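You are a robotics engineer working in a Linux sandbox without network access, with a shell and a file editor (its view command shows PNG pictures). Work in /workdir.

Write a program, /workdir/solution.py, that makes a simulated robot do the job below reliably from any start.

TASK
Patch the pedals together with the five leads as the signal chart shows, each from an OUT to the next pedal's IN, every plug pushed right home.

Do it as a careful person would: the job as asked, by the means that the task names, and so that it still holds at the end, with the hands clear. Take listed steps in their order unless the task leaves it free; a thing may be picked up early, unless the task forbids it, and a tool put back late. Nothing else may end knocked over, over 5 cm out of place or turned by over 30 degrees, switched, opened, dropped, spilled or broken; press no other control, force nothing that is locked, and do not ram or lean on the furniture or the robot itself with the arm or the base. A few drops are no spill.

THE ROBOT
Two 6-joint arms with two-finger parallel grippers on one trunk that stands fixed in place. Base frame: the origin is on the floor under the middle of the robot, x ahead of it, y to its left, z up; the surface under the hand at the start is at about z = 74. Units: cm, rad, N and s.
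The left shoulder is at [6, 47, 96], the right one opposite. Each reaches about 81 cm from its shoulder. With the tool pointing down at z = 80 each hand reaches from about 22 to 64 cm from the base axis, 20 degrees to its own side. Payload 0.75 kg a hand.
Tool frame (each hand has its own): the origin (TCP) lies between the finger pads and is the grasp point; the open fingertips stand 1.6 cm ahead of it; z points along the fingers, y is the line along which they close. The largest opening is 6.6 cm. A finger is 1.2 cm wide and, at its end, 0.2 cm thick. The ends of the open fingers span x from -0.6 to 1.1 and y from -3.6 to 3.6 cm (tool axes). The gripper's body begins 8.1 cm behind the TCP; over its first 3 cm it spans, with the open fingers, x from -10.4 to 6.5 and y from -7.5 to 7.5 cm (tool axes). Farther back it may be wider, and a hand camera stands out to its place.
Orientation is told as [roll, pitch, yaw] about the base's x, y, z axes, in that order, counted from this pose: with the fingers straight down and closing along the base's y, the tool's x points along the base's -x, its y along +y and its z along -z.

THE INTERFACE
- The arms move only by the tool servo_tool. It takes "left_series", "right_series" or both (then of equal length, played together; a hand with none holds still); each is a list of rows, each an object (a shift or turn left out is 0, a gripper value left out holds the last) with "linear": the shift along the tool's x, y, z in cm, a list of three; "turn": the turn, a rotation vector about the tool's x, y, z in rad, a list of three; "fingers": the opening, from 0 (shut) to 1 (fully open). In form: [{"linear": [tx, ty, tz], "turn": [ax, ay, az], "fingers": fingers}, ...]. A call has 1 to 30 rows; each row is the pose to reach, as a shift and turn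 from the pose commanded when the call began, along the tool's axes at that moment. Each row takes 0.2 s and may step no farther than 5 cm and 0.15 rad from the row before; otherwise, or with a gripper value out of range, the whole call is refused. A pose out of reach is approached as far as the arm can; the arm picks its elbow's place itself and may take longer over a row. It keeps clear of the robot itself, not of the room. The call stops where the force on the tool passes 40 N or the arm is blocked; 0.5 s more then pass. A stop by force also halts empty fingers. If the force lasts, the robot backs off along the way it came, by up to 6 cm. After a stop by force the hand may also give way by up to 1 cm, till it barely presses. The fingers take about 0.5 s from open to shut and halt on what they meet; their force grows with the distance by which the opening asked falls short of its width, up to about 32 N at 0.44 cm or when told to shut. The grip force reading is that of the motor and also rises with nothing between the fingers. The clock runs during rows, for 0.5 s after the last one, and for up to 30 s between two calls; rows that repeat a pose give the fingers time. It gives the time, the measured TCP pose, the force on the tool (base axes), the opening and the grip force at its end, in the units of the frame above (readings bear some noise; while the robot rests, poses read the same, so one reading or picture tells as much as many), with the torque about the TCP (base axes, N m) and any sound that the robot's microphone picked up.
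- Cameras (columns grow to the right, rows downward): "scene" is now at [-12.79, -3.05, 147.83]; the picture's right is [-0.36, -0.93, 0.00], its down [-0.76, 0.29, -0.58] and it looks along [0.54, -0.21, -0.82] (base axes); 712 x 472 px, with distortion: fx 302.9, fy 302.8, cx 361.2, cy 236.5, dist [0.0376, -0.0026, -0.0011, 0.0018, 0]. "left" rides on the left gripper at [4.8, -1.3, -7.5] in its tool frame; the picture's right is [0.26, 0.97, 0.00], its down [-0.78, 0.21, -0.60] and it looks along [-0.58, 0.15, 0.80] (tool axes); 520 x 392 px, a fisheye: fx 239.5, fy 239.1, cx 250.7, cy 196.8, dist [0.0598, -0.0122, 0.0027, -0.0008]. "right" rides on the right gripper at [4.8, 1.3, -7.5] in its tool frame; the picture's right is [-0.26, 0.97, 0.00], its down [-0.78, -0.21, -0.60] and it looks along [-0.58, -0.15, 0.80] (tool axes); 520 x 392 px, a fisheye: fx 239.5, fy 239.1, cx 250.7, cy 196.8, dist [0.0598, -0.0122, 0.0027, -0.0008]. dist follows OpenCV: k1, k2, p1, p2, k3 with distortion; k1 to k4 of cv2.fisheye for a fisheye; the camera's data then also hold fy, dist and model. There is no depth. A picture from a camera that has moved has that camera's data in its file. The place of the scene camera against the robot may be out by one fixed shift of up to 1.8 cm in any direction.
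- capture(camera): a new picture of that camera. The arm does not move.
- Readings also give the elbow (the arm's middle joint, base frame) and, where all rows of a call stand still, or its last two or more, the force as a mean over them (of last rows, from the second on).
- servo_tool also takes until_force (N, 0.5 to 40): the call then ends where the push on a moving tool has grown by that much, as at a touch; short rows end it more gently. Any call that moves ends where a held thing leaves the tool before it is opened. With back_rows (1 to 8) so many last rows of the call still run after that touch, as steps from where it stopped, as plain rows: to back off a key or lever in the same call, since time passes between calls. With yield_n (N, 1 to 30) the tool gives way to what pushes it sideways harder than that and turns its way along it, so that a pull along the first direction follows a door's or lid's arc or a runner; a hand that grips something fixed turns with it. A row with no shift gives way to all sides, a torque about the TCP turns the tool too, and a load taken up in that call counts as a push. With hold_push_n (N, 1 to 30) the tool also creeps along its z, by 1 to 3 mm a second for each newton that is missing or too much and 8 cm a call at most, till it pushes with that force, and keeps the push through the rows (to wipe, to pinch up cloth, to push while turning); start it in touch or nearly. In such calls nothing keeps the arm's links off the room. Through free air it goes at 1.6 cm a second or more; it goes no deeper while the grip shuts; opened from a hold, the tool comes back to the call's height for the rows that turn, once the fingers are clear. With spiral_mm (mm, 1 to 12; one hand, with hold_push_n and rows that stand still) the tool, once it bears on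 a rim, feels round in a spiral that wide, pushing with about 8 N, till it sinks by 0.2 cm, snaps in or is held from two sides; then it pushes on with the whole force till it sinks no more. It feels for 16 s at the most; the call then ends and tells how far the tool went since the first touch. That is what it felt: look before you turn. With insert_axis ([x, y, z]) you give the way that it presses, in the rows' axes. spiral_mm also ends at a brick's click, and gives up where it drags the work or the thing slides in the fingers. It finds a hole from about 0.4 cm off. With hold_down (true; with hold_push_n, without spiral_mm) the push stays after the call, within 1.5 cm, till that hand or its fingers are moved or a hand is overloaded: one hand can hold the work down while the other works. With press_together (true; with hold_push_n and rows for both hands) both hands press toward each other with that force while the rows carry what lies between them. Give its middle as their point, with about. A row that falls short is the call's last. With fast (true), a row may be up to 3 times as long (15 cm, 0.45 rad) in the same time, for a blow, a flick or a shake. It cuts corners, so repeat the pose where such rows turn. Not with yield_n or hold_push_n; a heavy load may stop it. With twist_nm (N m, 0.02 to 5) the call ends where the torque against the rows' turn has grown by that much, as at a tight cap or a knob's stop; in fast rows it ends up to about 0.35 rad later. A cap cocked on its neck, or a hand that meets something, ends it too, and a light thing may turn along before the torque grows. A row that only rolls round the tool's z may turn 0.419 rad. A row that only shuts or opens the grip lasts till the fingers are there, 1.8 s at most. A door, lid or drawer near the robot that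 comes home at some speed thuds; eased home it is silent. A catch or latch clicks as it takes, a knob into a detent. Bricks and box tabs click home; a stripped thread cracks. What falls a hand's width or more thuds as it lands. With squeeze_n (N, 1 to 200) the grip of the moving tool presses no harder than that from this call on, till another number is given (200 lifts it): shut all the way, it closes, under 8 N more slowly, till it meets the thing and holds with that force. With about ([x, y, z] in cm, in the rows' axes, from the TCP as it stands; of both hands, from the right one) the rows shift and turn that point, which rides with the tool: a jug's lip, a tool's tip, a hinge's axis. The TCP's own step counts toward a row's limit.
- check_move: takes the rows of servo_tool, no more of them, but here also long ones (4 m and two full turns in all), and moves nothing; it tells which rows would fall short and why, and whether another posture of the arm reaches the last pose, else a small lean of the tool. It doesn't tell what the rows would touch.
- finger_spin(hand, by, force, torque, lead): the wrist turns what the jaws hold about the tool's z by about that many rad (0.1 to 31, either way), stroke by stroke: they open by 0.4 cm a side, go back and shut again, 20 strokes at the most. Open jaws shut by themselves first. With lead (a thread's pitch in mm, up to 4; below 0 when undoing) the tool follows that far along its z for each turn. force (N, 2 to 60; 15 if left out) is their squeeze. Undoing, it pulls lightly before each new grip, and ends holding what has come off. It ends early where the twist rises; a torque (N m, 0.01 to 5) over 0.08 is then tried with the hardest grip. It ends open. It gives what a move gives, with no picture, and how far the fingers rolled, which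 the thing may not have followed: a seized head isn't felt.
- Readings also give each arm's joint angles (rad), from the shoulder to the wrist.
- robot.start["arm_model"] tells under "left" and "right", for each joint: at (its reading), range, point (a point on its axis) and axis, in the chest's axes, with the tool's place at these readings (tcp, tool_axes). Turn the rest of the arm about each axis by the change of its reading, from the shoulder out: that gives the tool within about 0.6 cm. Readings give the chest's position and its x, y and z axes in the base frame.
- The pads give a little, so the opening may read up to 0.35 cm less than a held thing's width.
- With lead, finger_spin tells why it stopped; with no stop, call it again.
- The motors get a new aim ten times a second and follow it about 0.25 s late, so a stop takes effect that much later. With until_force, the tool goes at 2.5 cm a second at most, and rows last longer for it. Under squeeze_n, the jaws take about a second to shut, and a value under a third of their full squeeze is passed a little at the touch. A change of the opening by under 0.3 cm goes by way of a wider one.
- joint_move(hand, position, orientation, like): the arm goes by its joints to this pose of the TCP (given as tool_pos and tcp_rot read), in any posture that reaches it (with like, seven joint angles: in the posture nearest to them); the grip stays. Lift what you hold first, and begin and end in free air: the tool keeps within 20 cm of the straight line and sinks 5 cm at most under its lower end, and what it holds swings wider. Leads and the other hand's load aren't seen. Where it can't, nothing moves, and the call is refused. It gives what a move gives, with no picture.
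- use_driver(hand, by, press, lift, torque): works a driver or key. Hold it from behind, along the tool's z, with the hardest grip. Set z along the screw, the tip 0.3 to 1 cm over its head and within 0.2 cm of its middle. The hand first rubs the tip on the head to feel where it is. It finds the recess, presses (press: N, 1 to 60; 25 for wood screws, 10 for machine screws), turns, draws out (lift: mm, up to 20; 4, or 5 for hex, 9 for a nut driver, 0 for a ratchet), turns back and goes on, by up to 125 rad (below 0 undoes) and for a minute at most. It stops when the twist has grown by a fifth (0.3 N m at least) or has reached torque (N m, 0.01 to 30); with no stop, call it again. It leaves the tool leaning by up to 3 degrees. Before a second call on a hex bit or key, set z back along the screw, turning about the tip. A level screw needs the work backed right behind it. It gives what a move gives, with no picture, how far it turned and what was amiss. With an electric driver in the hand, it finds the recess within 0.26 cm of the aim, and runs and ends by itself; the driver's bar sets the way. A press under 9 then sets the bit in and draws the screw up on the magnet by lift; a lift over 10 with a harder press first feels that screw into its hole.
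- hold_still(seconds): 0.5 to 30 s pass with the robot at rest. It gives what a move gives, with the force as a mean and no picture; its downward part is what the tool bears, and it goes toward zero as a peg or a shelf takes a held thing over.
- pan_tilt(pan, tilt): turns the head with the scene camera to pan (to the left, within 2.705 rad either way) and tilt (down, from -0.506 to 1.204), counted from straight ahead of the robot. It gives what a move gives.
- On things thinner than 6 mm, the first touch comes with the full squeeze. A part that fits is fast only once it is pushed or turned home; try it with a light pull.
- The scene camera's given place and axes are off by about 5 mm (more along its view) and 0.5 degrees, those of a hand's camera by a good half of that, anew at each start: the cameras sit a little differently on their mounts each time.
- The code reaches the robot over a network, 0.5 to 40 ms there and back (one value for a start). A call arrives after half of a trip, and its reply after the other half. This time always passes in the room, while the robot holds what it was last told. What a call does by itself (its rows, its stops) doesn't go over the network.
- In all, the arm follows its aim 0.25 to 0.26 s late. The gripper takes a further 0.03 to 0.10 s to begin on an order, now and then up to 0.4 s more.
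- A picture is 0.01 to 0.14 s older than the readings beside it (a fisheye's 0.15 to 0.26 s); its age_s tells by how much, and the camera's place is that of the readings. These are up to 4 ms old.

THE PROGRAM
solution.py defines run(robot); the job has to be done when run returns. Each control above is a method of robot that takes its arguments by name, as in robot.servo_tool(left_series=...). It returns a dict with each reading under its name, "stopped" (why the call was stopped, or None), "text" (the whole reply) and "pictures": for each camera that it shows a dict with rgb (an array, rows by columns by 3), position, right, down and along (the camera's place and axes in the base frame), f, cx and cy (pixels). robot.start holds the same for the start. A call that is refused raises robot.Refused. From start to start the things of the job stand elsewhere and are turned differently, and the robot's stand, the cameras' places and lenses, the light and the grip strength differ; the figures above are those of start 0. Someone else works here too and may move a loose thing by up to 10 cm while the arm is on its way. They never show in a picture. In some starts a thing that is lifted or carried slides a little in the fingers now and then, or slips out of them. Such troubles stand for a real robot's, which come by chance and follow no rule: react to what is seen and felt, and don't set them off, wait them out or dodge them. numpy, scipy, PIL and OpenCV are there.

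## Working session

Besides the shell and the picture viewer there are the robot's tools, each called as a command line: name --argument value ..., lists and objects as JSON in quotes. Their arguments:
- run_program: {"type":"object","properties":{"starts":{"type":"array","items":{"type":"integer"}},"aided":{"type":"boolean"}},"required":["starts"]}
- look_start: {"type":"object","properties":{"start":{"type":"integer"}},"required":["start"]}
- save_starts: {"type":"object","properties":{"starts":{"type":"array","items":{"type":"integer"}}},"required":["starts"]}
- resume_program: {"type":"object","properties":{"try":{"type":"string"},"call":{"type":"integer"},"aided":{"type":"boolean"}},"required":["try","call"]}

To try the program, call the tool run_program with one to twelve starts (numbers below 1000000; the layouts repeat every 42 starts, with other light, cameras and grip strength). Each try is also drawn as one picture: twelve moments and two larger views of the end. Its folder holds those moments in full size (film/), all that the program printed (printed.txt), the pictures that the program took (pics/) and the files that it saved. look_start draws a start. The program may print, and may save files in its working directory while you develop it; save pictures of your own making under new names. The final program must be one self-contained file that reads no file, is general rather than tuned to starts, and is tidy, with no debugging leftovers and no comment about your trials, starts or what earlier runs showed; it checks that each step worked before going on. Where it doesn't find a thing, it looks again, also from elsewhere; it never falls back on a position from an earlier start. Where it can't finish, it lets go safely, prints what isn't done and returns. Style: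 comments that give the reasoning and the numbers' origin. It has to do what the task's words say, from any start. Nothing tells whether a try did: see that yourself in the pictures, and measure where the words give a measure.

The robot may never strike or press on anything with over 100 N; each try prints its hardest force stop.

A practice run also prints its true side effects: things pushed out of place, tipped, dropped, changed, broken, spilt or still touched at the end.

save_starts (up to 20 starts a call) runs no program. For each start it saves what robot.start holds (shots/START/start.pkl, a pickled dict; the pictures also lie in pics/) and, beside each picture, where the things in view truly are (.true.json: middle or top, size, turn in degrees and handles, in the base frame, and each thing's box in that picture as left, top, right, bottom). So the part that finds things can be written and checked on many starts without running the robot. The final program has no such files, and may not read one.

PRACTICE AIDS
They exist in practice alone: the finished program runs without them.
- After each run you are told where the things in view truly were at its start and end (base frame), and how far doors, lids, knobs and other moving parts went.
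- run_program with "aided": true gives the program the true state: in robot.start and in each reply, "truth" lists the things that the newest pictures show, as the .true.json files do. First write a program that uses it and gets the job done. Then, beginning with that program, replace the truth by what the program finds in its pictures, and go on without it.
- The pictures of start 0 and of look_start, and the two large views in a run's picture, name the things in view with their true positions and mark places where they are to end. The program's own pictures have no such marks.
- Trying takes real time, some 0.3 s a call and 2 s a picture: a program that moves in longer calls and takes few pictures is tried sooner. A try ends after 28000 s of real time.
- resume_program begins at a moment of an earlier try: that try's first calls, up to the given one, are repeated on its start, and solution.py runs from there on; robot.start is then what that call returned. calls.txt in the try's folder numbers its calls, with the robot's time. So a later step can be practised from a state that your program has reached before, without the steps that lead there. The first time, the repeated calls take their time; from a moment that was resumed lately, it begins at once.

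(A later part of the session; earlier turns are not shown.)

```bash
cd /workdir && sed -n 330,640p src/e_job.py && cat dev/harness.py
```

```text
        failed = self.missed(lead, pose)
        self.misses.append((lead, pose, None))
        place, axes = over(7.5)
        if arm.strain(*over(0), 54) >= 100:
            raise Trouble(f'the {lead} plug lies out of reach')
        arm.go(place, axes, via=[(np.r_[place[:2], 90], axes)], speed=4, opening=3)
        _, pose, score = find('hover', 2.4, .3, .3, .12)
        say('  hover', pose, round(score, 2))  #D
        if not self.convincing(score, .58):
            raise Trouble(f'the {lead} plug is not where it seemed to be')
        self.misses[-1] = lead, pose, np.nan
        # Shut fingers slip past any cable that hangs over the plug, and push it aside as they open.
        arm.play([arm.command] * 3, .1)
        arm.go(*over(1.7), via=[over(6)], speed=2)
        arm.fingers(3)
        for _ in range(3):
            aimed = pose
            view, pose, score = find('low', 1.2, .15, .25, .1)
            if not self.convincing(score, .52):
                raise Trouble(f'the {lead} plug moved as the fingers came near')
            if np.abs((body(pose) - body(aimed)) @ leftward(pose[3])[:2]).max() < .5:
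                break
            say('  LOW AGAIN', pose - aimed)  #D
            arm.go(*over(1.9), speed=.8)
        along, opening, in_the_way = free_grip(view, pose, failed)
        say('  low', pose, round(score, 2), 'grip', along, opening, round(in_the_way, 2))  #D
        self.misses[-1] = lead, pose, along
        arm.go(*over(1.5, opening, along), opening=opening, speed=.5)
        # The table is felt as the hand staying behind. Where it is not expected, a small lag may be mere friction.
        usual = min(arm.touches, default=.4)
        for height in np.r_[1, np.arange(usual + .4, -1, -.3)]:
            place, axes = over(height, opening, along)
            arm.go(place, axes, speed=.4, free=False)
            lag = arm.pose()[0][2] - place[2]
            if lag > (.17 if arm.touches and height + lag < usual + .2 else .45):
                break
        arm.relax()
        height += arm.pose()[0][2] - place[2]
        say('  touch %.2f usual %.2f' % (height, usual))  #D
        if height > usual + .9:
            raise Trouble(f'something kept the fingers from the {lead} plug')
        self.take_hold(arm, lead, pose, pitch)
        self.misses.pop()
        arm.touches.append(height)
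        return height < usual + .35

    def carry(self, *move, **options):
        self.grip.arm.go(*move, **options)
        if not self.grip.arm.holding():
            raise Trouble(f'the {self.grip.lead} plug slipped out of the fingers')

    def way_out(self, height):
        """Poses that bring the held plug from where it is to this height, in front of the board."""
        (place, axes), via = self.grip.arm.pose(), []
        if self.seated and self.board.local(place)[0] > -18:
            # Backward first, so that the shaft comes out from under whatever hangs over it.
            for length in (4.5, 2.5):
                back = place + .7 * UP - length * (axes @ self.grip.axis)
                if self.crowding(back, axes) <= self.crowding(place, axes):
                    via, place = [(place + .7 * UP, axes), (back, axes)], back
                    break
        via.append((np.r_[place[:2], max(height, place[2])], axes))
        beyond = self.board.local(place)[0] + 8
        return via + [(via[-1][0] - beyond * ahead(self.board.pose[3]), axes)] * int(beyond > 0)

    def hoist(self, jack, side):
        """Draw the held lead up out of the others till it hangs free, and let it down on one side of its jack."""
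        grip, arm = self.grip, self.grip.arm

        def over(pose, height):
            leans = {roll: grip.tool_for(np.r_[pose[:2], height, pose[3]], -arm.side * roll) for roll in span(0, .9, .15)}
            return leans[min(leans, key=lambda roll: arm.strain(*leans[roll], 54) + 5 * roll ** 2)]

        via, top = self.way_out(83), TABLE_Z + LEAD_LENGTH
        start = np.r_[via[-1][0], grip.pose()[3]]
        self.carry(*over(start, top), via=via + [over(start, 92), over(start, 102)], speed=2)
        self.overview()  #D
        self.carry(*over(self.board.plug(jack, -8, 16 * side), top), speed=2)
        self.overview()  #D
        # The tail plug lands on its tip. Drawn toward the jack then, it lies down pointing away from the cable.
        down = [over(self.board.plug(jack, -8, aside * side), height)
                for aside, height in ((15, top - 2), (8, top - 8), (6, 94), (6, 85))]
        self.carry(*down[-1], via=down[:-1], speed=2)
        self.overview()  #D

    def lay_down(self, jack):
        """Lay the held plug on a free spot of the table, toward its jack, to be gripped afresh."""
        grip, board, now = self.grip, self.board, self.grip.pose()
        others = [(outline(poses), 3.5) for lead, poses in self.plugs.items() if lead != grip.lead]
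        others += [(outline([board.plug(end) for end in link]), 4) for link in self.links
                   if all(end in self.seated for end in link)]
        tied = [board.offset(end) for end, lead in self.seated.items() if lead == grip.lead]
        spots = []
        for depth, left in grid(span(-16, -8, 2), board.local(now[:3])[1] + span(-18, 18, 1.5)):
            pose = np.r_[laid(board.pose, np.array([[depth, left, 0]]))[0, 0, :2], TABLE_Z + PLUG_RADIUS, board.pose[3]]
            cost = .003 * (left - board.offset(jack)) ** 2 + .003 * np.sum((pose[:2] - now[:2]) ** 2)
            for end in tied:
                pose[3] += splay(left - end)
                cost += .3 * max(abs(abs(left - end) - 11) - 3, 0) ** 2
            spots.append((cost + sum(hindrance(points, pose, room) for points, room in others), pose))
        spots.sort(key=lambda spot: spot[0])
        leans = [(self.lean_at_plug(grip.arm, pose, grip.pitch), cost, pose) for cost, pose in spots[:40]]
        (_, roll), _, pose = min(leans, key=lambda lean: lean[0][0] + lean[1])
        place, axes = grip.tool_for(pose, roll)
        say('LAY DOWN', grip.lead, pose)  #D
        self.carry(place + 1.2 * UP, axes, via=self.way_out(83) + [(np.r_[place[:2], 83], axes)], speed=2)
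        grip.arm.go(place + .2 * UP, axes, speed=.5, free=False)

    def let_go(self, arm):
        arm.fingers(2.5)
        self.grip = None

    # ------------------------------------------------------------ plugging in

    def look_past(self, tag):
        """A picture by the hand that holds a plug, with that plug masked, after seeing how it sits by now."""
        grip = self.grip
        view, pose = self.look(grip.arm, tag + ' ' + grip.lead), grip.pose()
        stayed, slid = (match_bent(view, pose, grip.looks, starts, (.1, .04, 0, .03)) for starts in
                        (np.zeros(4), grid(span(-1.6, 1.6, .2), [0], [0], span(-.3, .3, .1))))
        (slide, _, _, nod), score = slid if slid[1] > stayed[1] + .08 else stayed  # a ring can pass for the tip
        say('  in hand %.2f nod %.2f score %.2f' % (slide, nod, score), 'SLID' * bool(abs(slide) > .17 or abs(nod) > .045))  #D
        if score < .35 or abs(slide) > .8 or abs(nod) > .25:
            raise Trouble(f'the {grip.lead} plug has slid in the fingers')
        for corners in plug_corners(pose):
            view.hide(corners)
        if abs(slide) > .17 or abs(nod) > .045:  # more than the match is out by
            tilt = nod * UP @ grip.arm.pose()[1]
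            grip.middle = grip.middle + slide * grip.axis - GRIP * tilt
            grip.axis = (grip.axis + tilt) / np.hypot(1, nod)
        return view

    def before(self, jack, roll, gap, left=0., up=0.):
        """The tool's pose with the held plug's tip this far from a jack, and so much to its left and above it."""
        return self.grip.tool_for(self.board.plug(jack, -gap, left, up), roll)

    def push(self, jack, roll, left=0., up=0.):
        """Push along the jack's axis, harder by steps while the plug stalls: (depth reached, whether it snapped).

        The jack's spring gives at about 10 N and the loose board at little more, so no more is used than it takes.
        """
        grip, arm, way = self.grip, self.grip.arm, ahead(self.board.pose[3])

        def depth_now():
            return (grip.pose()[:3] - self.board.jack(jack)) @ way + TIP

        force, depth, snapped = 0., depth_now(), False
        limit = max(HOME_DEPTH + .45, depth + 1)  # with no snap by then, it is the board that moves
        for _ in range(30):
            step = .15 if snapped else .4 if force or depth < .6 else .6
            place, axes = self.before(jack, roll, -depth - step, left, up)
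            reply = arm.press(place, axes, way, force, axes @ grip.tip)
            gain, depth = depth_now() - depth, depth_now()
            say('  push %.0f depth %.2f' % (force, depth), 'off', self.board.local(arm.pose()[0] - place + self.board.pose[:3])[1:], 'rot', np.degrees(turn_of(arm.pose()[1] @ axes.T)).round(1), np.round(arm.get('force')), 'TRUE', true_miss(grip.lead, self.board.offset(jack)))  #D
            if snapped or not arm.holding():
                break
            snapped = 'snap' in reply['text']  # one more step then presses it right home
            # The joints' friction alone reads up to 30 N, so a stop on force is no reason to give up.
            stalled = gain < .15
            if not snapped and (depth > limit or stalled and force >= (4 if depth < 1 else 18)):
                break
            force += 2 * (stalled and not snapped)
        arm.relax()
        return depth, snapped

    def insert(self, jack, roll):
        """Take the held plug to its jack, find that from above and close by, and push; returns if it snapped."""
        arm = self.grip.arm
        # Lined up, the ring is half behind a finger; it shows between the two from a little aside.
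        aside = .8 * (arm.mount[0] + arm.camera_shift)[1]
        via, inward = self.way_out(self.before(jack, roll, 4, 0, 4.5)[0][2]), -np.sign(self.board.offset(jack))
        for gap, left, up in ((4, 0, 4.5), (5, 2.5, 3.5), (8, 6, 4.5)):
            self.carry(*self.before(jack, roll, gap, aside + left * inward, up), via=via, speed=2)
            if self.sight_board(self.look_past('high'), 2.5):
                break
            via = []
        else:
            raise Trouble('the jacks are no longer where they were')
        via = [self.before(jack, roll, 4.5, aside, up) for up in (3, 0)]
        # The jack takes a plug that is 0.2 off. The picture tells the height least well, so that is varied first.
        for left, up in ((0, 0), (0, .25), (0, -.25), (.25, 0), (-.25, 0)):
            self.carry(*self.before(jack, roll, 3.5, aside), via=via, speed=1.2)
            if jack not in self.sight_board(self.look_past('stage'), .8):
                say('  TARGET RING NOT SEEN')  #D
            for gap in (2, 1.1, .5):
                self.carry(*self.before(jack, roll, gap, left, up), speed=.6)
            say('  aim', left, up, self.board.local(self.grip.pose()[:3] + TIP * ahead(self.grip.pose()[3])) - (0, self.board.offset(jack), 0), 'TRUE', true_miss(self.grip.lead, self.board.offset(jack)))  #D
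            depth, snapped = self.push(jack, roll, left, up)
            if depth > 1.2:
                return snapped
            say('RIM')  #D
            via = [self.before(jack, roll, 2, left, up), self.before(jack, roll, 4.5, aside)]
        self.carry(*via[-1], via=via[:1], speed=1.2)
        raise Trouble(f'the {self.grip.lead} plug does not find {self.board.name(jack)}')

    def depth_of(self, arm, lead, jack, roll):
        """How deep a plug sits in a jack, as seen from above, or None if it is not there."""
        axes = attitude(.3, self.board.pose[3], roll)
        for back, up in ((1.5, 7), (4, 8), (-1, 9)):
            place = grip_place(self.board.plug(jack, HOME_DEPTH - back), axes) + up * UP
            now, now_axes = arm.pose()
            arm.go(place, axes, via=[(now + max(place[2] - 2 - now[2], 0) * UP, now_axes)], speed=2.5)
            view = self.look(arm, 'seat ' + lead)
            if self.sight_board(view, 1.5, [jack]):
                points, tints = plug_template(view.eye, self.board.plug(jack), lead, .1)
                outside = points[:, 0] < .1
                change, score = match_bent(view, self.board.plug(jack), [(points[outside], tints[outside])],
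                                           grid(span(-2.6, .4, .2), [0], [0], [0]), (.1, .05, .02, 0))
                say('  seat', jack, change, round(score, 2), 'TRUE', true_miss(lead, self.board.offset(jack)))  #D
                if score > .5 and abs(change[1]) < .5:
                    return HOME_DEPTH + change[0]
        return None

    def make_sure(self, arm, lead, jack, pitch, roll, snapped=True):
        """See that a plug sits right home; if it stands out or has not snapped, grip it there and push again."""
        self.seated.pop(jack, None)
        for pushes in range(4):
            depth = self.depth_of(arm, lead, jack, roll)
            if depth is None:
                raise Trouble(f'the {lead} plug is not in {self.board.name(jack)}')
            if depth > HOME_DEPTH - .15 and (snapped or pushes):
                self.seated[jack] = lead
                return
            say('NOT HOME', lead, jack, depth)  #D
            pose = self.board.plug(jack, depth)
            axes = attitude(pitch, pose[3], roll)
            place = grip_place(pose, axes, along=GRIP - .5)
            arm.go(place, axes, via=[(place + 5 * UP, axes)], speed=1.2, opening=2.5)
            self.take_hold(arm, lead, pose, pitch)
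            self.push(jack, roll)
            self.let_go(arm)
        self.seated[jack] = lead
        raise Trouble(f'the {lead} plug does not go home in {self.board.name(jack)}')

    def plug_in(self, lead, pose, jack, hoist_to=0):
        """Put a loose plug into a jack. One that is awkward to reach is only moved to a better place."""
        cost, arm, pitch, first_roll, roll = self.choose((self.lean_at_plug, pose), (self.lean_at_jack, jack))
        easier = self.choose((self.lean_at_plug, pose)) if cost > 12 else None
        moving = easier is not None and easier[0] + self.choose((self.lean_at_jack, jack))[0] < cost - 8
        if moving:
            _, arm, pitch, first_roll = easier
        try:
            if not self.pick(arm, lead, pose, pitch, first_roll) or moving:
                raise Trouble(f'the {lead} plug lay awkwardly')
            if hoist_to:
                self.hoist(jack, hoist_to)
            snapped = self.insert(jack, roll)
        except Trouble:
            if self.grip and arm.holding():
                self.lay_down(jack)
            raise
        finally:
            self.let_go(arm)
        self.make_sure(arm, lead, jack, pitch, roll, snapped)
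        self.setbacks = 0
        say('RESULT', lead, jack)  #D

    def step(self):
        """Put in the second plug of a lead that is half done, or else begin another lead."""
        self.survey()
        for link in self.links:
            for jack, other in (link, link[::-1]):
                if jack not in self.seated and other in self.seated:
                    lead = self.seated[other]
                    if lead not in self.plugs:
                        self.search([lead], (self.board.offset(jack) + self.board.offset(other)) / 2)
                    return self.plug_in(lead, self.plugs[lead][0], jack)
        if not self.plugs:
            self.search([lead for lead in LEADS if lead not in self.seated.values()], 0)
        done = [link for link in self.links if link[0] in self.seated]
        self.plug_in(*plan(self.board, self.links, done, self.plugs, self.find_crossings(), self.tangled,
                           lambda lead, pose: 2 * len(self.missed(lead, pose))))

    def inspect(self):
        """Look at every plug once more, since later work may have pulled at its lead."""
        self.find_board_again()
        for jack, lead in sorted(self.seated.items()):
            arm = self.arm_near(self.board.offset(jack))
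            self.make_sure(arm, lead, jack, .3, self.lean_at_jack(arm, jack, .3)[1])
        self.park()

    def work(self):
        troubles = []
        while len(troubles) < 24 and self.setbacks < 12:
            try:
                if not self.ready:
                    self.prepare()
                elif len(self.seated) < 2 * len(self.links):
                    self.step()
                else:
                    self.inspect()
                    print('All five leads are patched, and every plug was seen right home.')
                    print(len(troubles), 'troubles')  #D
                    return
            except (Trouble, self.robot.Refused) as trouble:
                troubles.append(trouble)
                self.setbacks += 1
                say('TROUBLE', trouble)  #D
        for arm in self.arms:
            with contextlib.suppress(Trouble, self.robot.Refused):
                self.let_go(arm)
                self.park(arm)
        empty = [self.board.name(jack) for link in self.links for jack in link if jack not in self.seated]
        print(f"Not done: {troubles[-1]}. Jacks without their plug: {', '.join(empty) if self.links else 'all'}.")


def run(robot):
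    Job(robot).work()

import pickle as _pk, time as _tm, traceback as _tb
np.set_printoptions(suppress=True,linewidth=300,precision=2)
_LOG=[];_F=[]
def say(*a):
    if not _F:_F.append(open('say.txt','w'))
    print(len(_LOG)-1,*a,file=_F[0],flush=True)
def note(**k): _LOG[-1][2].setdefault('notes',[]).append(_pk.loads(_pk.dumps(k)))
def truth(name):
    for n,k,o in _LOG[::-1]:
        P=[x for x in o.get('truth') or [] if x['name']==name]
        if P: return [(*x['centre'],x.get('yaw',0)+90,x.get('tilt') or 0) for x in P]
def true_miss(lead,y):
    B=truth('pedalboard')[0];a=np.radians(B[3]);J=np.r_[B[:2],78.6]-6*ahead(a)+y*leftward(a)
    P=min(truth(lead+' plug') or [(0,0,0,0,0)],key=lambda x:np.linalg.norm(x[:3]-J+2*ahead(a)));h=wrapped(2*(np.radians(P[3])-a))/2
    tip=P[:3]+3.5*ahead(a+h)+3.5*UP*np.radians(P[4]-90)*TS;d=tip-J
    return 'd %.2f l %.2f v %.2f yaw %.0f tilt %d'%(d@ahead(a),d@leftward(a),d[2],np.degrees(h),P[4])
TS=-1
def _pack(o):
    o=dict(o)
    if o.get('pictures'): o['pictures']={c:{**{k:v for k,v in p.items() if k!='rgb'},'png':cv2.imencode('.png',p['rgb'])[1]} for c,p in o['pictures'].items()}
    return o
class _Spy:
    def __init__(s,r): s.r=r;s.start=r.start;s.Refused=r.Refused;_LOG.append(('start',{},_pack(r.start)))
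    def __getattr__(s,n):
        def f(**k):
            o=getattr(s.r,n)(**k);_LOG.append((n,k,_pack(o)))
            x=[l for l in o['text'].split('\n') if not l.startswith(('left','right','chest','head','time','stops so'))]
            if x and n!='capture': say('     |',' | '.join(x)[:240])
            return o
        return f
_run=run
def run(robot):
    try:_run(_Spy(robot))
    except Exception: say(_tb.format_exc());raise
    finally:_pk.dump(_LOG,open('log.pkl','wb'))
```

```bash
cd /workdir && cat src/b_vision.py
```

```text
# ---------------------------------------------------------------- pictures and template matching

def tint(rgb):
    """Red against green, blue against yellow, and brightness, all as logarithms.

    Light then only adds a constant. Brightness gets less weight, as shadows and glare upset it, and
    the 8 levels added keep the grain of dark pixels down.
    """
    r, g, b = np.moveaxis(np.log(np.asarray(rgb, np.float32) + 8), -1, 0)
    return np.stack([r - g, b - (r + g) / 2, .2 * (r + g + b)], -1)


class View:
    """A picture with its camera's pose. The fourth channel is 1 where the room can be seen."""

    def __init__(self, picture):
        self.lens = picture
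        self.eye = np.array(picture['position'], float)
        self.axes = np.array([picture['right'], picture['down'], picture['along']], float).T
        rows, columns = np.indices(picture['rgb'].shape[:2])
        lit = np.hypot(columns - picture['cx'], rows - picture['cy']) < 1.17 * picture['f']  # a fisheye's circle
        self.image = np.dstack([tint(picture['rgb']), lit | (picture['model'] != 'fisheye')]).astype(np.float32)

    def project(self, points, eye=None, axes=None):
        eye, axes = (self.eye, self.axes) if eye is None else (eye, axes)
        x, y, z = np.moveaxis((points - eye) @ axes, -1, 0)
        k = self.lens['dist']
        if self.lens['model'] == 'fisheye':
            radius = np.hypot(x, y) + 1e-9
            angle = np.arctan2(radius, z)
            a2 = angle * angle
            scale = angle * (1 + a2 * (k[0] + a2 * (k[1] + a2 * (k[2] + a2 * k[3])))) / radius
            x, y = x * scale, y * scale
        else:
            x, y = x / np.maximum(z, 1), y / np.maximum(z, 1)
            r2 = x * x + y * y
            scale = 1 + r2 * (k[0] + r2 * (k[1] + r2 * k[4]))
            x, y = (x * scale + 2 * k[2] * x * y + k[3] * (r2 + 2 * x * x),
                    y * scale + 2 * k[3] * x * y + k[2] * (r2 + 2 * y * y))
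        return np.stack([x * self.lens['f'] + self.lens['cx'], y * self.lens['fy'] + self.lens['cy']], -1)

    def sample(self, points):
        """The picture at a two-dimensional array of points of the room."""
        return cv2.remap(self.image, self.project(points).astype(np.float32), None, cv2.INTER_LINEAR)

    def silhouette(self, corners):
        """The pixels that the convex body with these corners covers. Its edges bend in the picture."""
        share = np.linspace(0, 1, 6)[:, None, None, None]
        edges = (share * corners[:, None] + (1 - share) * corners[None]).reshape(-1, 3)
        # The lens model would fold what lies behind the camera back into the picture.
        edges = edges[(edges - self.eye) @ self.axes[:, 2] > .05 * np.linalg.norm(edges - self.eye, axis=1)]
        covered = np.zeros(self.image.shape[:2], np.uint8)
        if len(edges):
            cv2.fillConvexPoly(covered, cv2.convexHull(np.rint(8 * self.project(edges)).astype(np.int32)), 1, shift=3)
        return covered

    def hide(self, corners):
        self.image[self.silhouette(corners) > 0, 3] = 0

    def hide_long(self, corners):
        """Hide a box that is long from left to right slice by slice, as its outline is not convex in a fisheye."""
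        ends = corners[np.argsort(corners[:, 1])].reshape(2, -1, 3)
        faces = np.linspace(*(end[np.lexsort(end.T[::2])] for end in ends), 13)
        for near, far in zip(faces, faces[1:]):
            self.hide(np.vstack([near, far]))


def likeness(seen, template):
    """Correlation (at most 1) of each row of samples with the template, over what can be seen.

    The floors under the variances make faint or mostly hidden matches score low.
    """
    w = seen[..., 3] / len(template)
    share = w.sum(1, keepdims=True) + 1e-6
    weighted = seen[..., :3] * w[..., None]
    sum_seen, sum_template = weighted.sum(1), w @ template
    both = weighted.reshape(len(w), -1) @ template.ravel() - (sum_seen * sum_template / share).sum(1)
    spread = np.einsum('mnc,mnc->m', weighted, seen[..., :3]) - (sum_seen ** 2 / share).sum(1)
    own = w @ (template ** 2).sum(1) - (sum_template ** 2 / share).sum(1)
    return both / np.sqrt((spread + .004) * (own + .1 * template.var(0).sum()))


def climb(score, starts, steps, halvings=3):
    """The best of some starting poses, bettered by a pattern search: (pose, its score)."""
    starts = np.atleast_2d(starts)
    values = np.concatenate([score(part) for part in np.array_split(starts, len(starts) // 500 + 1)])
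    best, value = starts[values.argmax()], values.max()
    pattern = grid(*[(0, -step, step) if step else (0,) for step in steps])
    for _ in range(4 * halvings):
        values = score(best + pattern)
        best, value = best + pattern[values.argmax()], values.max()
        if values.argmax() == 0:
            pattern, halvings = pattern / 2, halvings - 1
            if not halvings:
                break
    return best, float(value)


def laid(poses, points):
    """Points given as (ahead, left, up), put down at each of the poses (x, y, z, heading)."""
    poses = np.atleast_2d(poses)
    frames = np.stack([ahead(poses[:, 3]), leftward(poses[:, 3]), np.tile(UP, (len(poses), 1))], 1)
    return poses[:, None, :3] + points @ frames


def cells(low, high, step):
    """Where to draw a template from low to high: three times as finely as it is sampled."""
    count = 3 * int(round((high - low) / step))
    return low + (np.arange(count) + .5) * (high - low) / count


def thinned(drawn):
    return drawn[1::3, 1::3].reshape(-1, drawn.shape[-1]).astype(np.float32)


def as_seen(drawn, pixel):
    """The tints of a drawing as a camera gives them: it blurs colour more than brightness.

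    pixel is the size of one of the camera's pixels in cells of the drawing.
    """
    tints = tint(cv2.GaussianBlur(drawn, None, max(.7 * pixel, 1), borderType=cv2.BORDER_REPLICATE))
    tints[..., :2] = cv2.GaussianBlur(tints, None, 1.2 * pixel, borderType=cv2.BORDER_REPLICATE)[..., :2]
    return thinned(tints)


def paint_map(tints, paint, ground):
    """How much each pixel is of this paint rather than of the ground, from 0 to 1."""
    wanted, seen = tint(paint) - tint(WOOD), tints[..., :3] - ground
    weights = np.array([1, 1, 1.5 if np.hypot(*tint(paint)[:2]) < .25 else .1], np.float32)
    wanted, seen = wanted * weights, seen * weights
    along = seen @ wanted / (wanted @ wanted)
    aside = np.linalg.norm(seen - along[..., None] * wanted, axis=-1) / np.linalg.norm(wanted)
    return np.clip(1.8 * along - 2 * aside, 0, 1)


# ---------------------------------------------------------------- plugs

def plug_template(eye, pose, lead, step):
    """Sample points on the level plane through a plug's axis, and the tints that the eye sees there."""
    parts = ((.5, TIP, .32, METAL), (-.1, .5, PLUG_RADIUS, METAL), (-3.5, -.1, PLUG_RADIUS, LEADS[lead]),
             (-4.5, -3.5, .42, RUBBER), (-7, -4.5, .23, LEADS[lead]))
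    along, aside = np.meshgrid(cells(-5.8, 4.8, step), cells(-1.25, 1.25, step))
    offset = eye - pose[:3]
    eye_along, eye_aside = offset @ ahead(pose[3]), offset @ leftward(pose[3])
    drawn = np.tile(np.float32(WOOD), along.shape + (1,))
    for height in span(-.6, .6, .1):
        at = along + (eye_along - along) * height / offset[2]
        radius = np.hypot(aside + (eye_aside - aside) * height / offset[2], height)
        for back, front, limit, paint in parts:
            drawn[(at > back) & (at <= front) & (radius < limit)] = paint
    return thinned(np.dstack([along, aside, 0 * along])), as_seen(drawn, 3 * np.linalg.norm(offset) / 270 / step)


def only_lead(view, lead, points):
    """A copy of the view in which other paint counts as hidden. Most of the points must show bare table.

    What belongs to the lead has the hue of its paint, of grey or of the table, or a mix of two of them.
    """
    table = view.sample(points[None])[0]
    table = table[table[:, 3] >= table[:, 3].max(), :2]
    hue = view.image[..., :2] - np.median(table, 0)
    grey, own = (tint(METAL) - tint(WOOD))[:2], 1.5 * (tint(LEADS[lead]) - tint(WOOD))[:2]
    foreign = np.inf
    for start, way in [(0, grey)] + [(0, own), (grey, own - grey)] * (lead != 'white'):
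        nearest = start + np.clip((hue - start) @ way / (way @ way), 0, 1)[..., None] * way
        foreign = np.minimum(foreign, np.linalg.norm(hue - nearest, axis=-1))
    result = copy.copy(view)
    result.image = np.dstack([view.image[..., :3], view.image[..., 3] * np.clip(2 - foreign / .15, 0, 1)])
    return result


def behind(pose):
    """Points of the table behind a plug, where a hand's camera sees it past the fingers."""
    return laid(np.r_[pose[:2], TABLE_Z, pose[3]], grid(span(-9, 0, .5), span(-6, 6, .5), [0]))[0]


def plug_scorer(view, points, template):
    """A function that scores the poses of a plug. It loses much by a hidden barrel, a little by a hidden shaft."""
    along, aside = points[:, 0], np.abs(points[:, 1])
    barrel, shaft = (np.abs(along + 1.8) < 1.5) & (aside < .5), (np.abs(along - 2) < 1.5) & (aside < .35)

    def score(poses):
        seen = view.sample(laid(poses, points))
        shown = np.minimum(1.6 * seen[:, barrel, 3].mean(1), 1) ** .5 * (.8 + .2 * seen[:, shaft, 3].mean(1))
        return shown * likeness(seen, template)

    return score


def match_plug(view, lead, pose, reach, swing, step, fine):
    """The plug of this lead within reach and swing of the pose: (pose, score)."""
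    shifts = span(-reach, reach, .4)
    starts = pose + grid(shifts, shifts, [0], span(-swing, swing, .15))
    pose, _ = climb(plug_scorer(view, *plug_template(view.eye, pose, lead, step)), starts, (.2, .2, 0, .06), 2)
    return climb(plug_scorer(view, *plug_template(view.eye, pose, lead, fine)), pose, (.1, .1, 0, .03))


def match_bent(view, pose, looks, starts, steps):
    """A plug off the table, near a level pose: ((ahead, left, swing, nod), score).

    It swings and nods about the place where it is gripped. looks are (points, tints), matched together.
    """
    def score(changes):
        shift, bend = np.insert(changes[:, None, :2], 2, 0, -1), np.insert(changes[:, None, 2:], 0, 0, -1)
        return np.mean([likeness(view.sample(laid(pose, points + shift + (points[:, :1] - GRIP) * bend)), tints)
                        for points, tints in looks], 0)

    return climb(score, starts, steps)


def plug_corners(pose, front=TIP):
    """Two boxes, around a plug's barrel and around its shaft."""
    return [laid(pose, grid(ends, (-half, half), (-half, half)))[0]
            for ends, half in (((-4.5, .5), .62), ((.5, front), .33))]


def find_plugs(view, lead, low, high):
    """Likely plugs of a lead on the table between two corners, best first, as (pose, score)."""
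    step = .25
    x, y = np.meshgrid(span(low[0], high[0], step), span(low[1], high[1], step))
    table = np.dstack([x, y, np.full(x.shape, TABLE_Z + PLUG_RADIUS)])
    seen, view = view.sample(table), only_lead(view, lead, table[::6, ::6].reshape(-1, 3))
    # The table's own tint varies with the light, so it is taken from the 8 cm around each place.
    levels = np.clip((seen[::2, ::2, :3] - tint(WOOD)) * 80 + 128, 0, 255).astype(np.uint8)
    ground = cv2.resize((cv2.medianBlur(levels, 17) - np.float32(128)) / 80 + tint(WOOD), x.shape[::-1])
    paint = paint_map(seen, LEADS[lead], ground) * seen[..., 3]
    blobs = cv2.GaussianBlur(paint, None, 2.5) - cv2.GaussianBlur(paint, None, 8)
    found = []
    for _ in range(16 if lead == 'white' else 6):  # the metal of all ten plugs passes for white
        peak = np.unravel_index(blobs.argmax(), blobs.shape)
        if blobs[peak] < .08:
            break
        blobs[np.hypot(x - x[peak], y - y[peak]) < 1.8] = 0
        # The blob is the barrel, whose middle lies 1.8 behind the plug's.
        headings = span(-np.pi, np.pi, .17)[1:]
        barrel = np.array([x[peak], y[peak], TABLE_Z + PLUG_RADIUS])
        from_above = plug_template(barrel + np.linalg.norm(view.eye - barrel) * UP, np.r_[barrel, 0], lead, .35)
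        starts = np.vstack([np.c_[barrel + a * ahead(headings) + b * leftward(headings), headings]
                            for a, b in grid(span(.4, 3.2, .7), (-.35, 0, .35))])
        pose, _ = climb(plug_scorer(view, *from_above), starts, (.2, .2, 0, .08), 1)
        # Shaft and cable look alike from afar, so try it the other way round as well.
        reverse = np.r_[pose[:3] - 3.2 * ahead(pose[3]), wrapped(pose[3] + np.pi)]
        found += [match_plug(view, lead, pose, 0, 0, .3, .2), match_plug(view, lead, reverse, .4, 0, .3, .2)]
    found.sort(key=lambda match: -match[1])
    kept = []
    for pose, score in found:
        barrel = pose[:3] - 1.8 * ahead(pose[3])
        if all(np.linalg.norm(barrel - other[:3] + 1.8 * ahead(other[3])) > 1.3 for other, _ in kept):
            kept.append((pose, score))
    return kept


def crossings(view, leads, spot):
    """Where two leads' cables lie across each other around a spot of the table: [(upper, lower, point)]."""
    step = .1
    x, y = np.meshgrid(spot[0] + span(-12, 12, step), spot[1] + span(-12, 12, step))
    seen = view.sample(np.dstack([x, y, np.full(x.shape, TABLE_Z + .4)]))
    ground = np.median(seen[seen[..., 3] > 0, :3], 0)
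    lit = seen[..., 3] * (seen[..., 2] > ground[2] - .05)  # black rubber has a bluish tint
    owner = np.argmax([np.full(x.shape, .5)] + [paint_map(seen, LEADS[lead], ground) * lit for lead in leads], 0)
    paints = [cv2.GaussianBlur(np.float32(owner == k), None, 1.2) for k in (1, 2)]

    def both_ways(paint, angle, length):
        shift = np.rint(length / step * ahead(angle)[1::-1]).astype(int)
        return np.minimum(np.roll(paint, shift, (0, 1)), np.roll(paint, -shift, (0, 1)))

    # The upper cable runs through the point, and the lower one shows on both sides, at an angle to it.
    angles, scores = span(0, np.pi, .1)[1:], []
    for above, below in (paints, paints[::-1]):
        through = [np.minimum(above, both_ways(above, angle, .8)) for angle in angles]
        broken = np.array([np.maximum(both_ways(below, angle, .8), both_ways(below, angle, 1.3)) for angle in angles])
        scores.append(np.max([np.minimum(through[k], broken[np.abs(np.sin(angles - angle)) > .35].max(0))
                              for k, angle in enumerate(angles)], 0) - below)
    scores, found = np.array(scores), []
    while scores.max() > .5:
        upper, *peak = np.unravel_index(scores.argmax(), scores.shape)
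        point = np.array([x[tuple(peak)], y[tuple(peak)]])
        found.append((leads[upper], leads[1 - upper], point))
        distance = np.hypot(x - point[0], y - point[1])
        scores[upper, distance < 2] = scores[1 - upper, distance < 1] = 0
    return found


def free_grip(view, pose, failed):
    """Where on a plug's barrel, and how wide open, the fingertips come down on the bare table.

    Returns (place along the plug, opening, area of other plugs and cables that is still in the way).
    """
    along, aside = np.meshgrid(span(-5, 1, .1), span(-3, 3, .1))
    points = np.dstack([along, aside, 0 * along])
    seen = view.sample(laid(pose, points.reshape(-1, 3)).reshape(points.shape))
    ground = np.median(seen[(np.abs(aside) > .8) & (seen[..., 3] > 0), :3], 0)
    busy = np.max([paint_map(seen, paint, ground) for paint in LEADS.values()], 0) * seen[..., 3] > .5
    choices = []
    for place, opening in grid((GRIP + .3, GRIP, GRIP - .4, GRIP - .8, GRIP - 1.2), (2.5, 2, 1.6)):
        under = (np.abs(along - place) < .9) & (np.abs(aside) > .85) & (np.abs(aside) < opening / 2 + .5)
        area = .01 * np.sum(busy & under)
        choices.append((area + .05 * abs(place - GRIP) - .06 * opening + .2 * failed.count(place), place, opening, area))
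    return min(choices)[1:]


# ---------------------------------------------------------------- the board and the chart

class Board:
    """The row of pedals. Its pose is that of the middle of the line of jacks, facing into them.

    Jack 2k is the IN and jack 2k + 1 the OUT of the k-th pedal from the left.
    """

    def __init__(self, pose, pedals):
        self.pose, self.pedals = np.array(pose, float), pedals

    @staticmethod
    def offset(jack):
        return (2.5 - jack // 2) * PEDAL_PITCH + JACK_SIDE * (1 - 2 * (jack % 2))

    def jack(self, jack):
        return self.pose[:3] + self.offset(jack) * leftward(self.pose[3])

    def local(self, points):
        """Points as (past the jacks, to the left, above them)."""
        return (points - self.pose[:3]) @ np.array([ahead(self.pose[3]), leftward(self.pose[3]), UP]).T

    def corners(self, margin=0.):
        half = BOARD_LENGTH / 2 + margin
        box = grid((-margin, BOARD_DEPTH + margin), (-half, half), (-JACK_HEIGHT, 3.2))
        return laid(self.pose, box)[0]

    def plug(self, jack, depth=HOME_DEPTH, left=0., up=0.):
        """The pose of a plug whose tip is this deep in a jack, and so much to its left and above it."""
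        return np.r_[laid(self.pose, np.array([[depth - TIP, self.offset(jack) + left, up]]))[0, 0], self.pose[3]]

    def name(self, jack):
        return f"{self.pedals[jack // 2]} {('IN', 'OUT')[jack % 2]}"


def match_board(view, board):
    """The board near a rough pose, as the head camera sees its pedals' faces and tops: (board, score)."""
    points, paints = [], []
    outline = [(.2, b, b > -.9) for b in span(-2.1, 2.7, .6)] + [(a, 3.1, True) for a in span(1, 10, 1.5)]
    for (depth, height, painted), aside in itertools.product(outline, span(-27.6, 27.6, .4)):
        pedal = int(np.clip(3 - aside / PEDAL_PITCH, 0, 5))
        inside = abs(aside - (2.5 - pedal) * PEDAL_PITCH) < 3.4
        points.append((depth, aside, height))
        paints.append(PEDALS[board.pedals[pedal]] if painted and inside else RUBBER)
    points, template = np.array(points), tint(paints)
    shifts = span(-3, 3, 1.5)
    pose, score = climb(lambda poses: likeness(view.sample(laid(poses, points)), template),
                        board.pose + grid(shifts, shifts, [0], span(-.09, .09, .06)), (.5, .5, .8, .016), 4)
    return Board(pose, board.pedals), score


def follow_board(view, board, first_view, first_board, reach):
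    """Where the pedals' tops have got to since the first picture: (board, score). No lead hides them."""
    points = grid(span(-.2, BOARD_DEPTH, .6), span(-BOARD_LENGTH / 2, BOARD_LENGTH / 2, .6), [3.1])
    template = first_view.sample(laid(first_board.pose, points))[0, :, :3]
    shifts = span(-reach, reach, 1.5)
    pose, score = climb(lambda poses: likeness(view.sample(laid(poses, points)), template),
                        board.pose + grid(shifts, shifts, [0], span(-reach, reach, 2) * .03), (.5, .5, 0, .016), 5)
    return Board(pose, board.pedals), score


def find_board(view):
    """Search the table for six painted tops in a row, and tell the pedals by their paint: (board, score)."""
    step, best = .46, (-np.inf,)
    pitch = round(PEDAL_PITCH / step)
    along, aside = np.meshgrid(span(-22, 22, step), np.arange(130, -131, -1) * step, indexing='ij')
    for heading in span(-.4, .4, .05):
        origin = np.array([52, 0, TABLE_Z + JACK_HEIGHT, heading])
        points = np.dstack([along, aside, np.full(along.shape, 3.1)])
        seen = view.sample(laid(origin, points.reshape(-1, 3)).reshape(points.shape))
        ground = np.median(seen[:along.shape[0] // 3, 60:-60, :3], (0, 1))
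        fits = []
        for paint in PEDALS.values():
            painted = paint_map(seen, paint, ground) * seen[..., 3]
            top = cv2.blur(painted, (13, 28))
            fits.append(top - np.maximum(np.roll(top, pitch, 1), np.roll(top, -pitch, 1)) * .7)
        slots = np.stack([np.array(fits)[..., k * pitch:along.shape[1] - (5 - k) * pitch] for k in range(6)])
        total = slots.max(1).sum(0) + slots.max(0).sum(0)
        row, column = np.unravel_index(total.argmax(), total.shape)
        if total[row, column] > best[0]:
            middle = laid(origin, np.array([[along[row, 0] - 4, aside[0, column] - 2.5 * PEDAL_PITCH, 0]]))
            best = total[row, column], np.r_[middle[0, 0], heading], slots[..., row, column]
    order = linear_sum_assignment(-best[2])[1]
    return match_board(view, Board(best[1], [list(PEDALS)[k] for k in order]))


def read_chart(view, board):
    """The pedals in the chart's order, or None if it can't be made out.

    The chart stands behind the board. It has two rows of three boxes, to be read like text, each in
    its pedal's paint; the white pedal's box is bare paper, so it is the one left over.
    """
    view.hide(board.corners(.5))
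    step = .4
    height, aside = np.meshgrid(span(30, -8, step), span(38, -38, step), indexing='ij')
    points = np.dstack([np.full(height.shape, 23.), aside, height])
    seen = view.sample(laid(board.pose, points.reshape(-1, 3)).reshape(points.shape))
    ground = tint(PEDALS['TUNER'])
    paper = (np.linalg.norm(seen[..., :2] - ground[:2], axis=-1) < .2) * seen[..., 3]
    boxes = {}
    for name, paint in PEDALS.items():
        wanted = (tint(paint) - ground)[:2]
        if not wanted.any():
            continue
        along = (seen[..., :2] - ground[:2]) @ wanted / (wanted @ wanted)
        off = np.linalg.norm(seen[..., :2] - ground[:2] - along[..., None] * wanted, axis=-1)
        painted = np.clip(2 * along - 5 * off / np.linalg.norm(wanted), 0, 1) * seen[..., 3]
        # A box is about 11 by 8 and has paper around it, unlike a bench top of the same paint.
        fit = cv2.blur(painted, (25, 17)) - 1.5 * cv2.blur(painted, (55, 41))
        fit *= cv2.blur(paper.astype(np.float32), (55, 41)) > .25
        peak = np.unravel_index(fit.argmax(), fit.shape)
        if fit[peak] < .15:
            return None
        boxes[name] = np.array([-height[peak], -aside[peak]])
    places = np.array(list(boxes.values()))
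    size = np.ptp(places, axis=0)
    places = (places - places.min(0)) / np.maximum(size, 1) * (1, 2)
    slots = (np.rint(places) @ (3, 1)).astype(int).tolist()
    if len(set(slots)) < 5 or np.abs(places - np.rint(places)).max() > .35 or size[0] < 6:
        return None
    bare = next(name for name in PEDALS if name not in boxes)
    return [dict(zip(slots, boxes)).get(slot, bare) for slot in range(6)]


def face_template(eye, board, pedal, low, high, step):
    """Points between two corners (left, up) of a pedal's face, from its middle, and their tints."""
    name = board.pedals[pedal]
    eye = board.local(eye) - (0, (2.5 - pedal) * PEDAL_PITCH, 0)
    aside, height = np.meshgrid(cells(low[0], high[0], step), cells(low[1], high[1], step))

    def deeper(depth):
        return aside + (eye[1] - aside) * depth / eye[0], height + (eye[2] - height) * depth / eye[0]

    # The samples lie in the plane of the rings, which stand 0.2 proud of the face.
    a, b = deeper(.2)
    paint = np.float32(PEDALS[name])
    ink = np.float32(RUBBER if name in ('TUNER', 'DRIVE') else PEDALS['TUNER'])
    cover = .35 * (np.abs(a) < .32 * len(name)) * (np.abs(b - 2.2) < .37)
    for label, middle, half in (('IN', JACK_SIDE, .43), ('OUT', -JACK_SIDE, .92)):
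        letters = cv2.putText(np.zeros((60, 140), np.uint8), label, (10, 50), cv2.FONT_HERSHEY_SIMPLEX, 1.5, 255, 7)
        left, top, width, tall = cv2.boundingRect(letters)
        where = np.dstack([left + width * (middle + half - a) / (2 * half), top + tall * (1.63 - b) / .63])
        cover = cover + cv2.remap(letters, where.astype(np.float32), None, cv2.INTER_LINEAR) / 255
    drawn = (paint + cover[..., None] * (ink - paint)).astype(np.float32)
    drawn[(np.abs(a) > 3.35) | (b < -.9)] = HOLE
    for depth in (.2, .1, 0):
        a, b = deeper(depth)
        drawn[np.hypot(np.abs(a) - JACK_SIDE, b) < .7] = RING
    drawn[np.hypot(np.abs(aside) - JACK_SIDE, height) < .32] = HOLE
    points = np.dstack([0 * aside, aside + (2.5 - pedal) * PEDAL_PITCH, height])
    return thinned(points), as_seen(drawn, 3 * np.linalg.norm(eye) / 240 / step)


def match_face(view, board, pedal, low, high, step, start, reach):
    """The shift (left, up) at which a part of a pedal's face fits best: (shift, score)."""
    points, template = face_template(view.eye, board, pedal, low, high, step)

    def score(shifts):
        return likeness(view.sample(laid(board.pose, points + np.c_[0 * shifts[:, 0], shifts][:, None])), template)

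    shifts = span(-reach, reach, 1.7 * step)
    return climb(score, start + grid(shifts, shifts), (step, step), 4)


def find_jacks(view, board, reach, filled=()):
    """The jacks in a hand's picture, within reach of where they should be: {jack: (pixel, its doubt)}.

    A free jack is told by its ring, a filled one less exactly by the whole face of its pedal.
    """
    found = {}
    for pedal in range(6):
        sight = (board.jack(2 * pedal) + board.jack(2 * pedal + 1)) / 2 - view.eye
        distance = np.linalg.norm(sight)
        if min(sight @ ahead(board.pose[3]), sight @ view.axes[:, 2]) < .5 * distance or distance > 32:
            continue
        shift, score = match_face(view, board, pedal, (-3.9, -1.6), (3.9, 2.8), .25, np.zeros(2), reach)
        for jack, middle in ((2 * pedal, JACK_SIDE), (2 * pedal + 1, -JACK_SIDE)):
            if jack in filled and score > .6:
                found[jack] = view.project(board.jack(jack) + shift @ (leftward(board.pose[3]), UP)), 3.
            elif jack not in filled and score > .45:
                fine, fit = match_face(view, board, pedal, (middle - 1.3, -1.1), (middle + 1.3, 1.8), .1, shift, .35)
                ring = board.jack(jack) + fine @ (leftward(board.pose[3]), UP)
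                around = ring + grid((-.4, .4), (-.4, .4), (-.4, .4))
                if fit > .6 and view.sample(around[None])[..., 3].mean() > .7:
                    found[jack] = view.project(ring), .7
    return found


def fit_board(view, board, rings):
    """The board, slid on the table so that its jacks fall on the rings that were found."""
    def moved(change):
        return Board(board.pose + (change[0], change[1], 0, change[2]), board.pedals)

    def misses(change):
        seen = [(view.project(moved(change).jack(jack)) - pixel) / doubt for jack, (pixel, doubt) in rings.items()]
        return np.r_[np.ravel(seen), change / (2, 2, .02)]

    return moved(least_squares(misses, np.zeros(3), loss='soft_l1').x)


# ---------------------------------------------------------------- the fingers

# Cuts through a finger as its camera sees it, in tool axes: z, from x to x, and from y to y beyond the pad.
FINGER = ((1.7, -.15, .75, 0, .17), (-2.5, -1.55, 1.5, .43, 2.35), (-4.3, -2.2, 2.65, .68, 2.5),
          (-7.9, -2.95, 1.65, .78, 2.8))


def finger_pieces(opening, side):
    cuts = [[(x, side * (opening / 2 + y), z) for x in (front, back) for y in (inner, outer)]
            for z, front, back, inner, outer in FINGER]
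    return [np.array(lower + upper) for lower, upper in zip(cuts, cuts[1:])]


def camera_shift(views, openings):
    """How far a hand's camera truly sits from its given place, or None if the fingertips don't show.

    The two views, in tool axes, differ only in the opening, so their difference shows four fingertips.
    """
    change = cv2.GaussianBlur(views[0].image - views[1].image, None, .8)
    change = np.tanh(np.linalg.norm(change, axis=-1) / .15)
    view, tips, seen = views[0], [], []
    for opening, side in itertools.product(openings, (1, -1)):
        tips.append((FINGER[0][2], side * opening / 2, FINGER[0][0]))
        pixel = view.project(np.array(tips[-1]))
        u, v = np.rint(pixel).astype(int)
        wedge = cv2.GaussianBlur(np.float32(view.silhouette(finger_pieces(opening, side)[0])), None, 1)
        fit = cv2.matchTemplate(change[v - 42:v + 52, u - 52:u + 52], wedge[v - 12:v + 22, u - 22:u + 22],
                                cv2.TM_CCOEFF_NORMED)
        seen.append(pixel + cv2.minMaxLoc(cv2.resize(fit, None, fx=4, fy=4, interpolation=cv2.INTER_CUBIC))[3]
                    / np.array(4) - 30.375)
    result = least_squares(lambda shift: (view.project(np.array(tips) - shift) - seen).ravel(), np.zeros(3))
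    say('fingers', result.x, result.fun.round(1))  #D
    return result.x if np.abs(result.fun).max() < 3.5 else None
```

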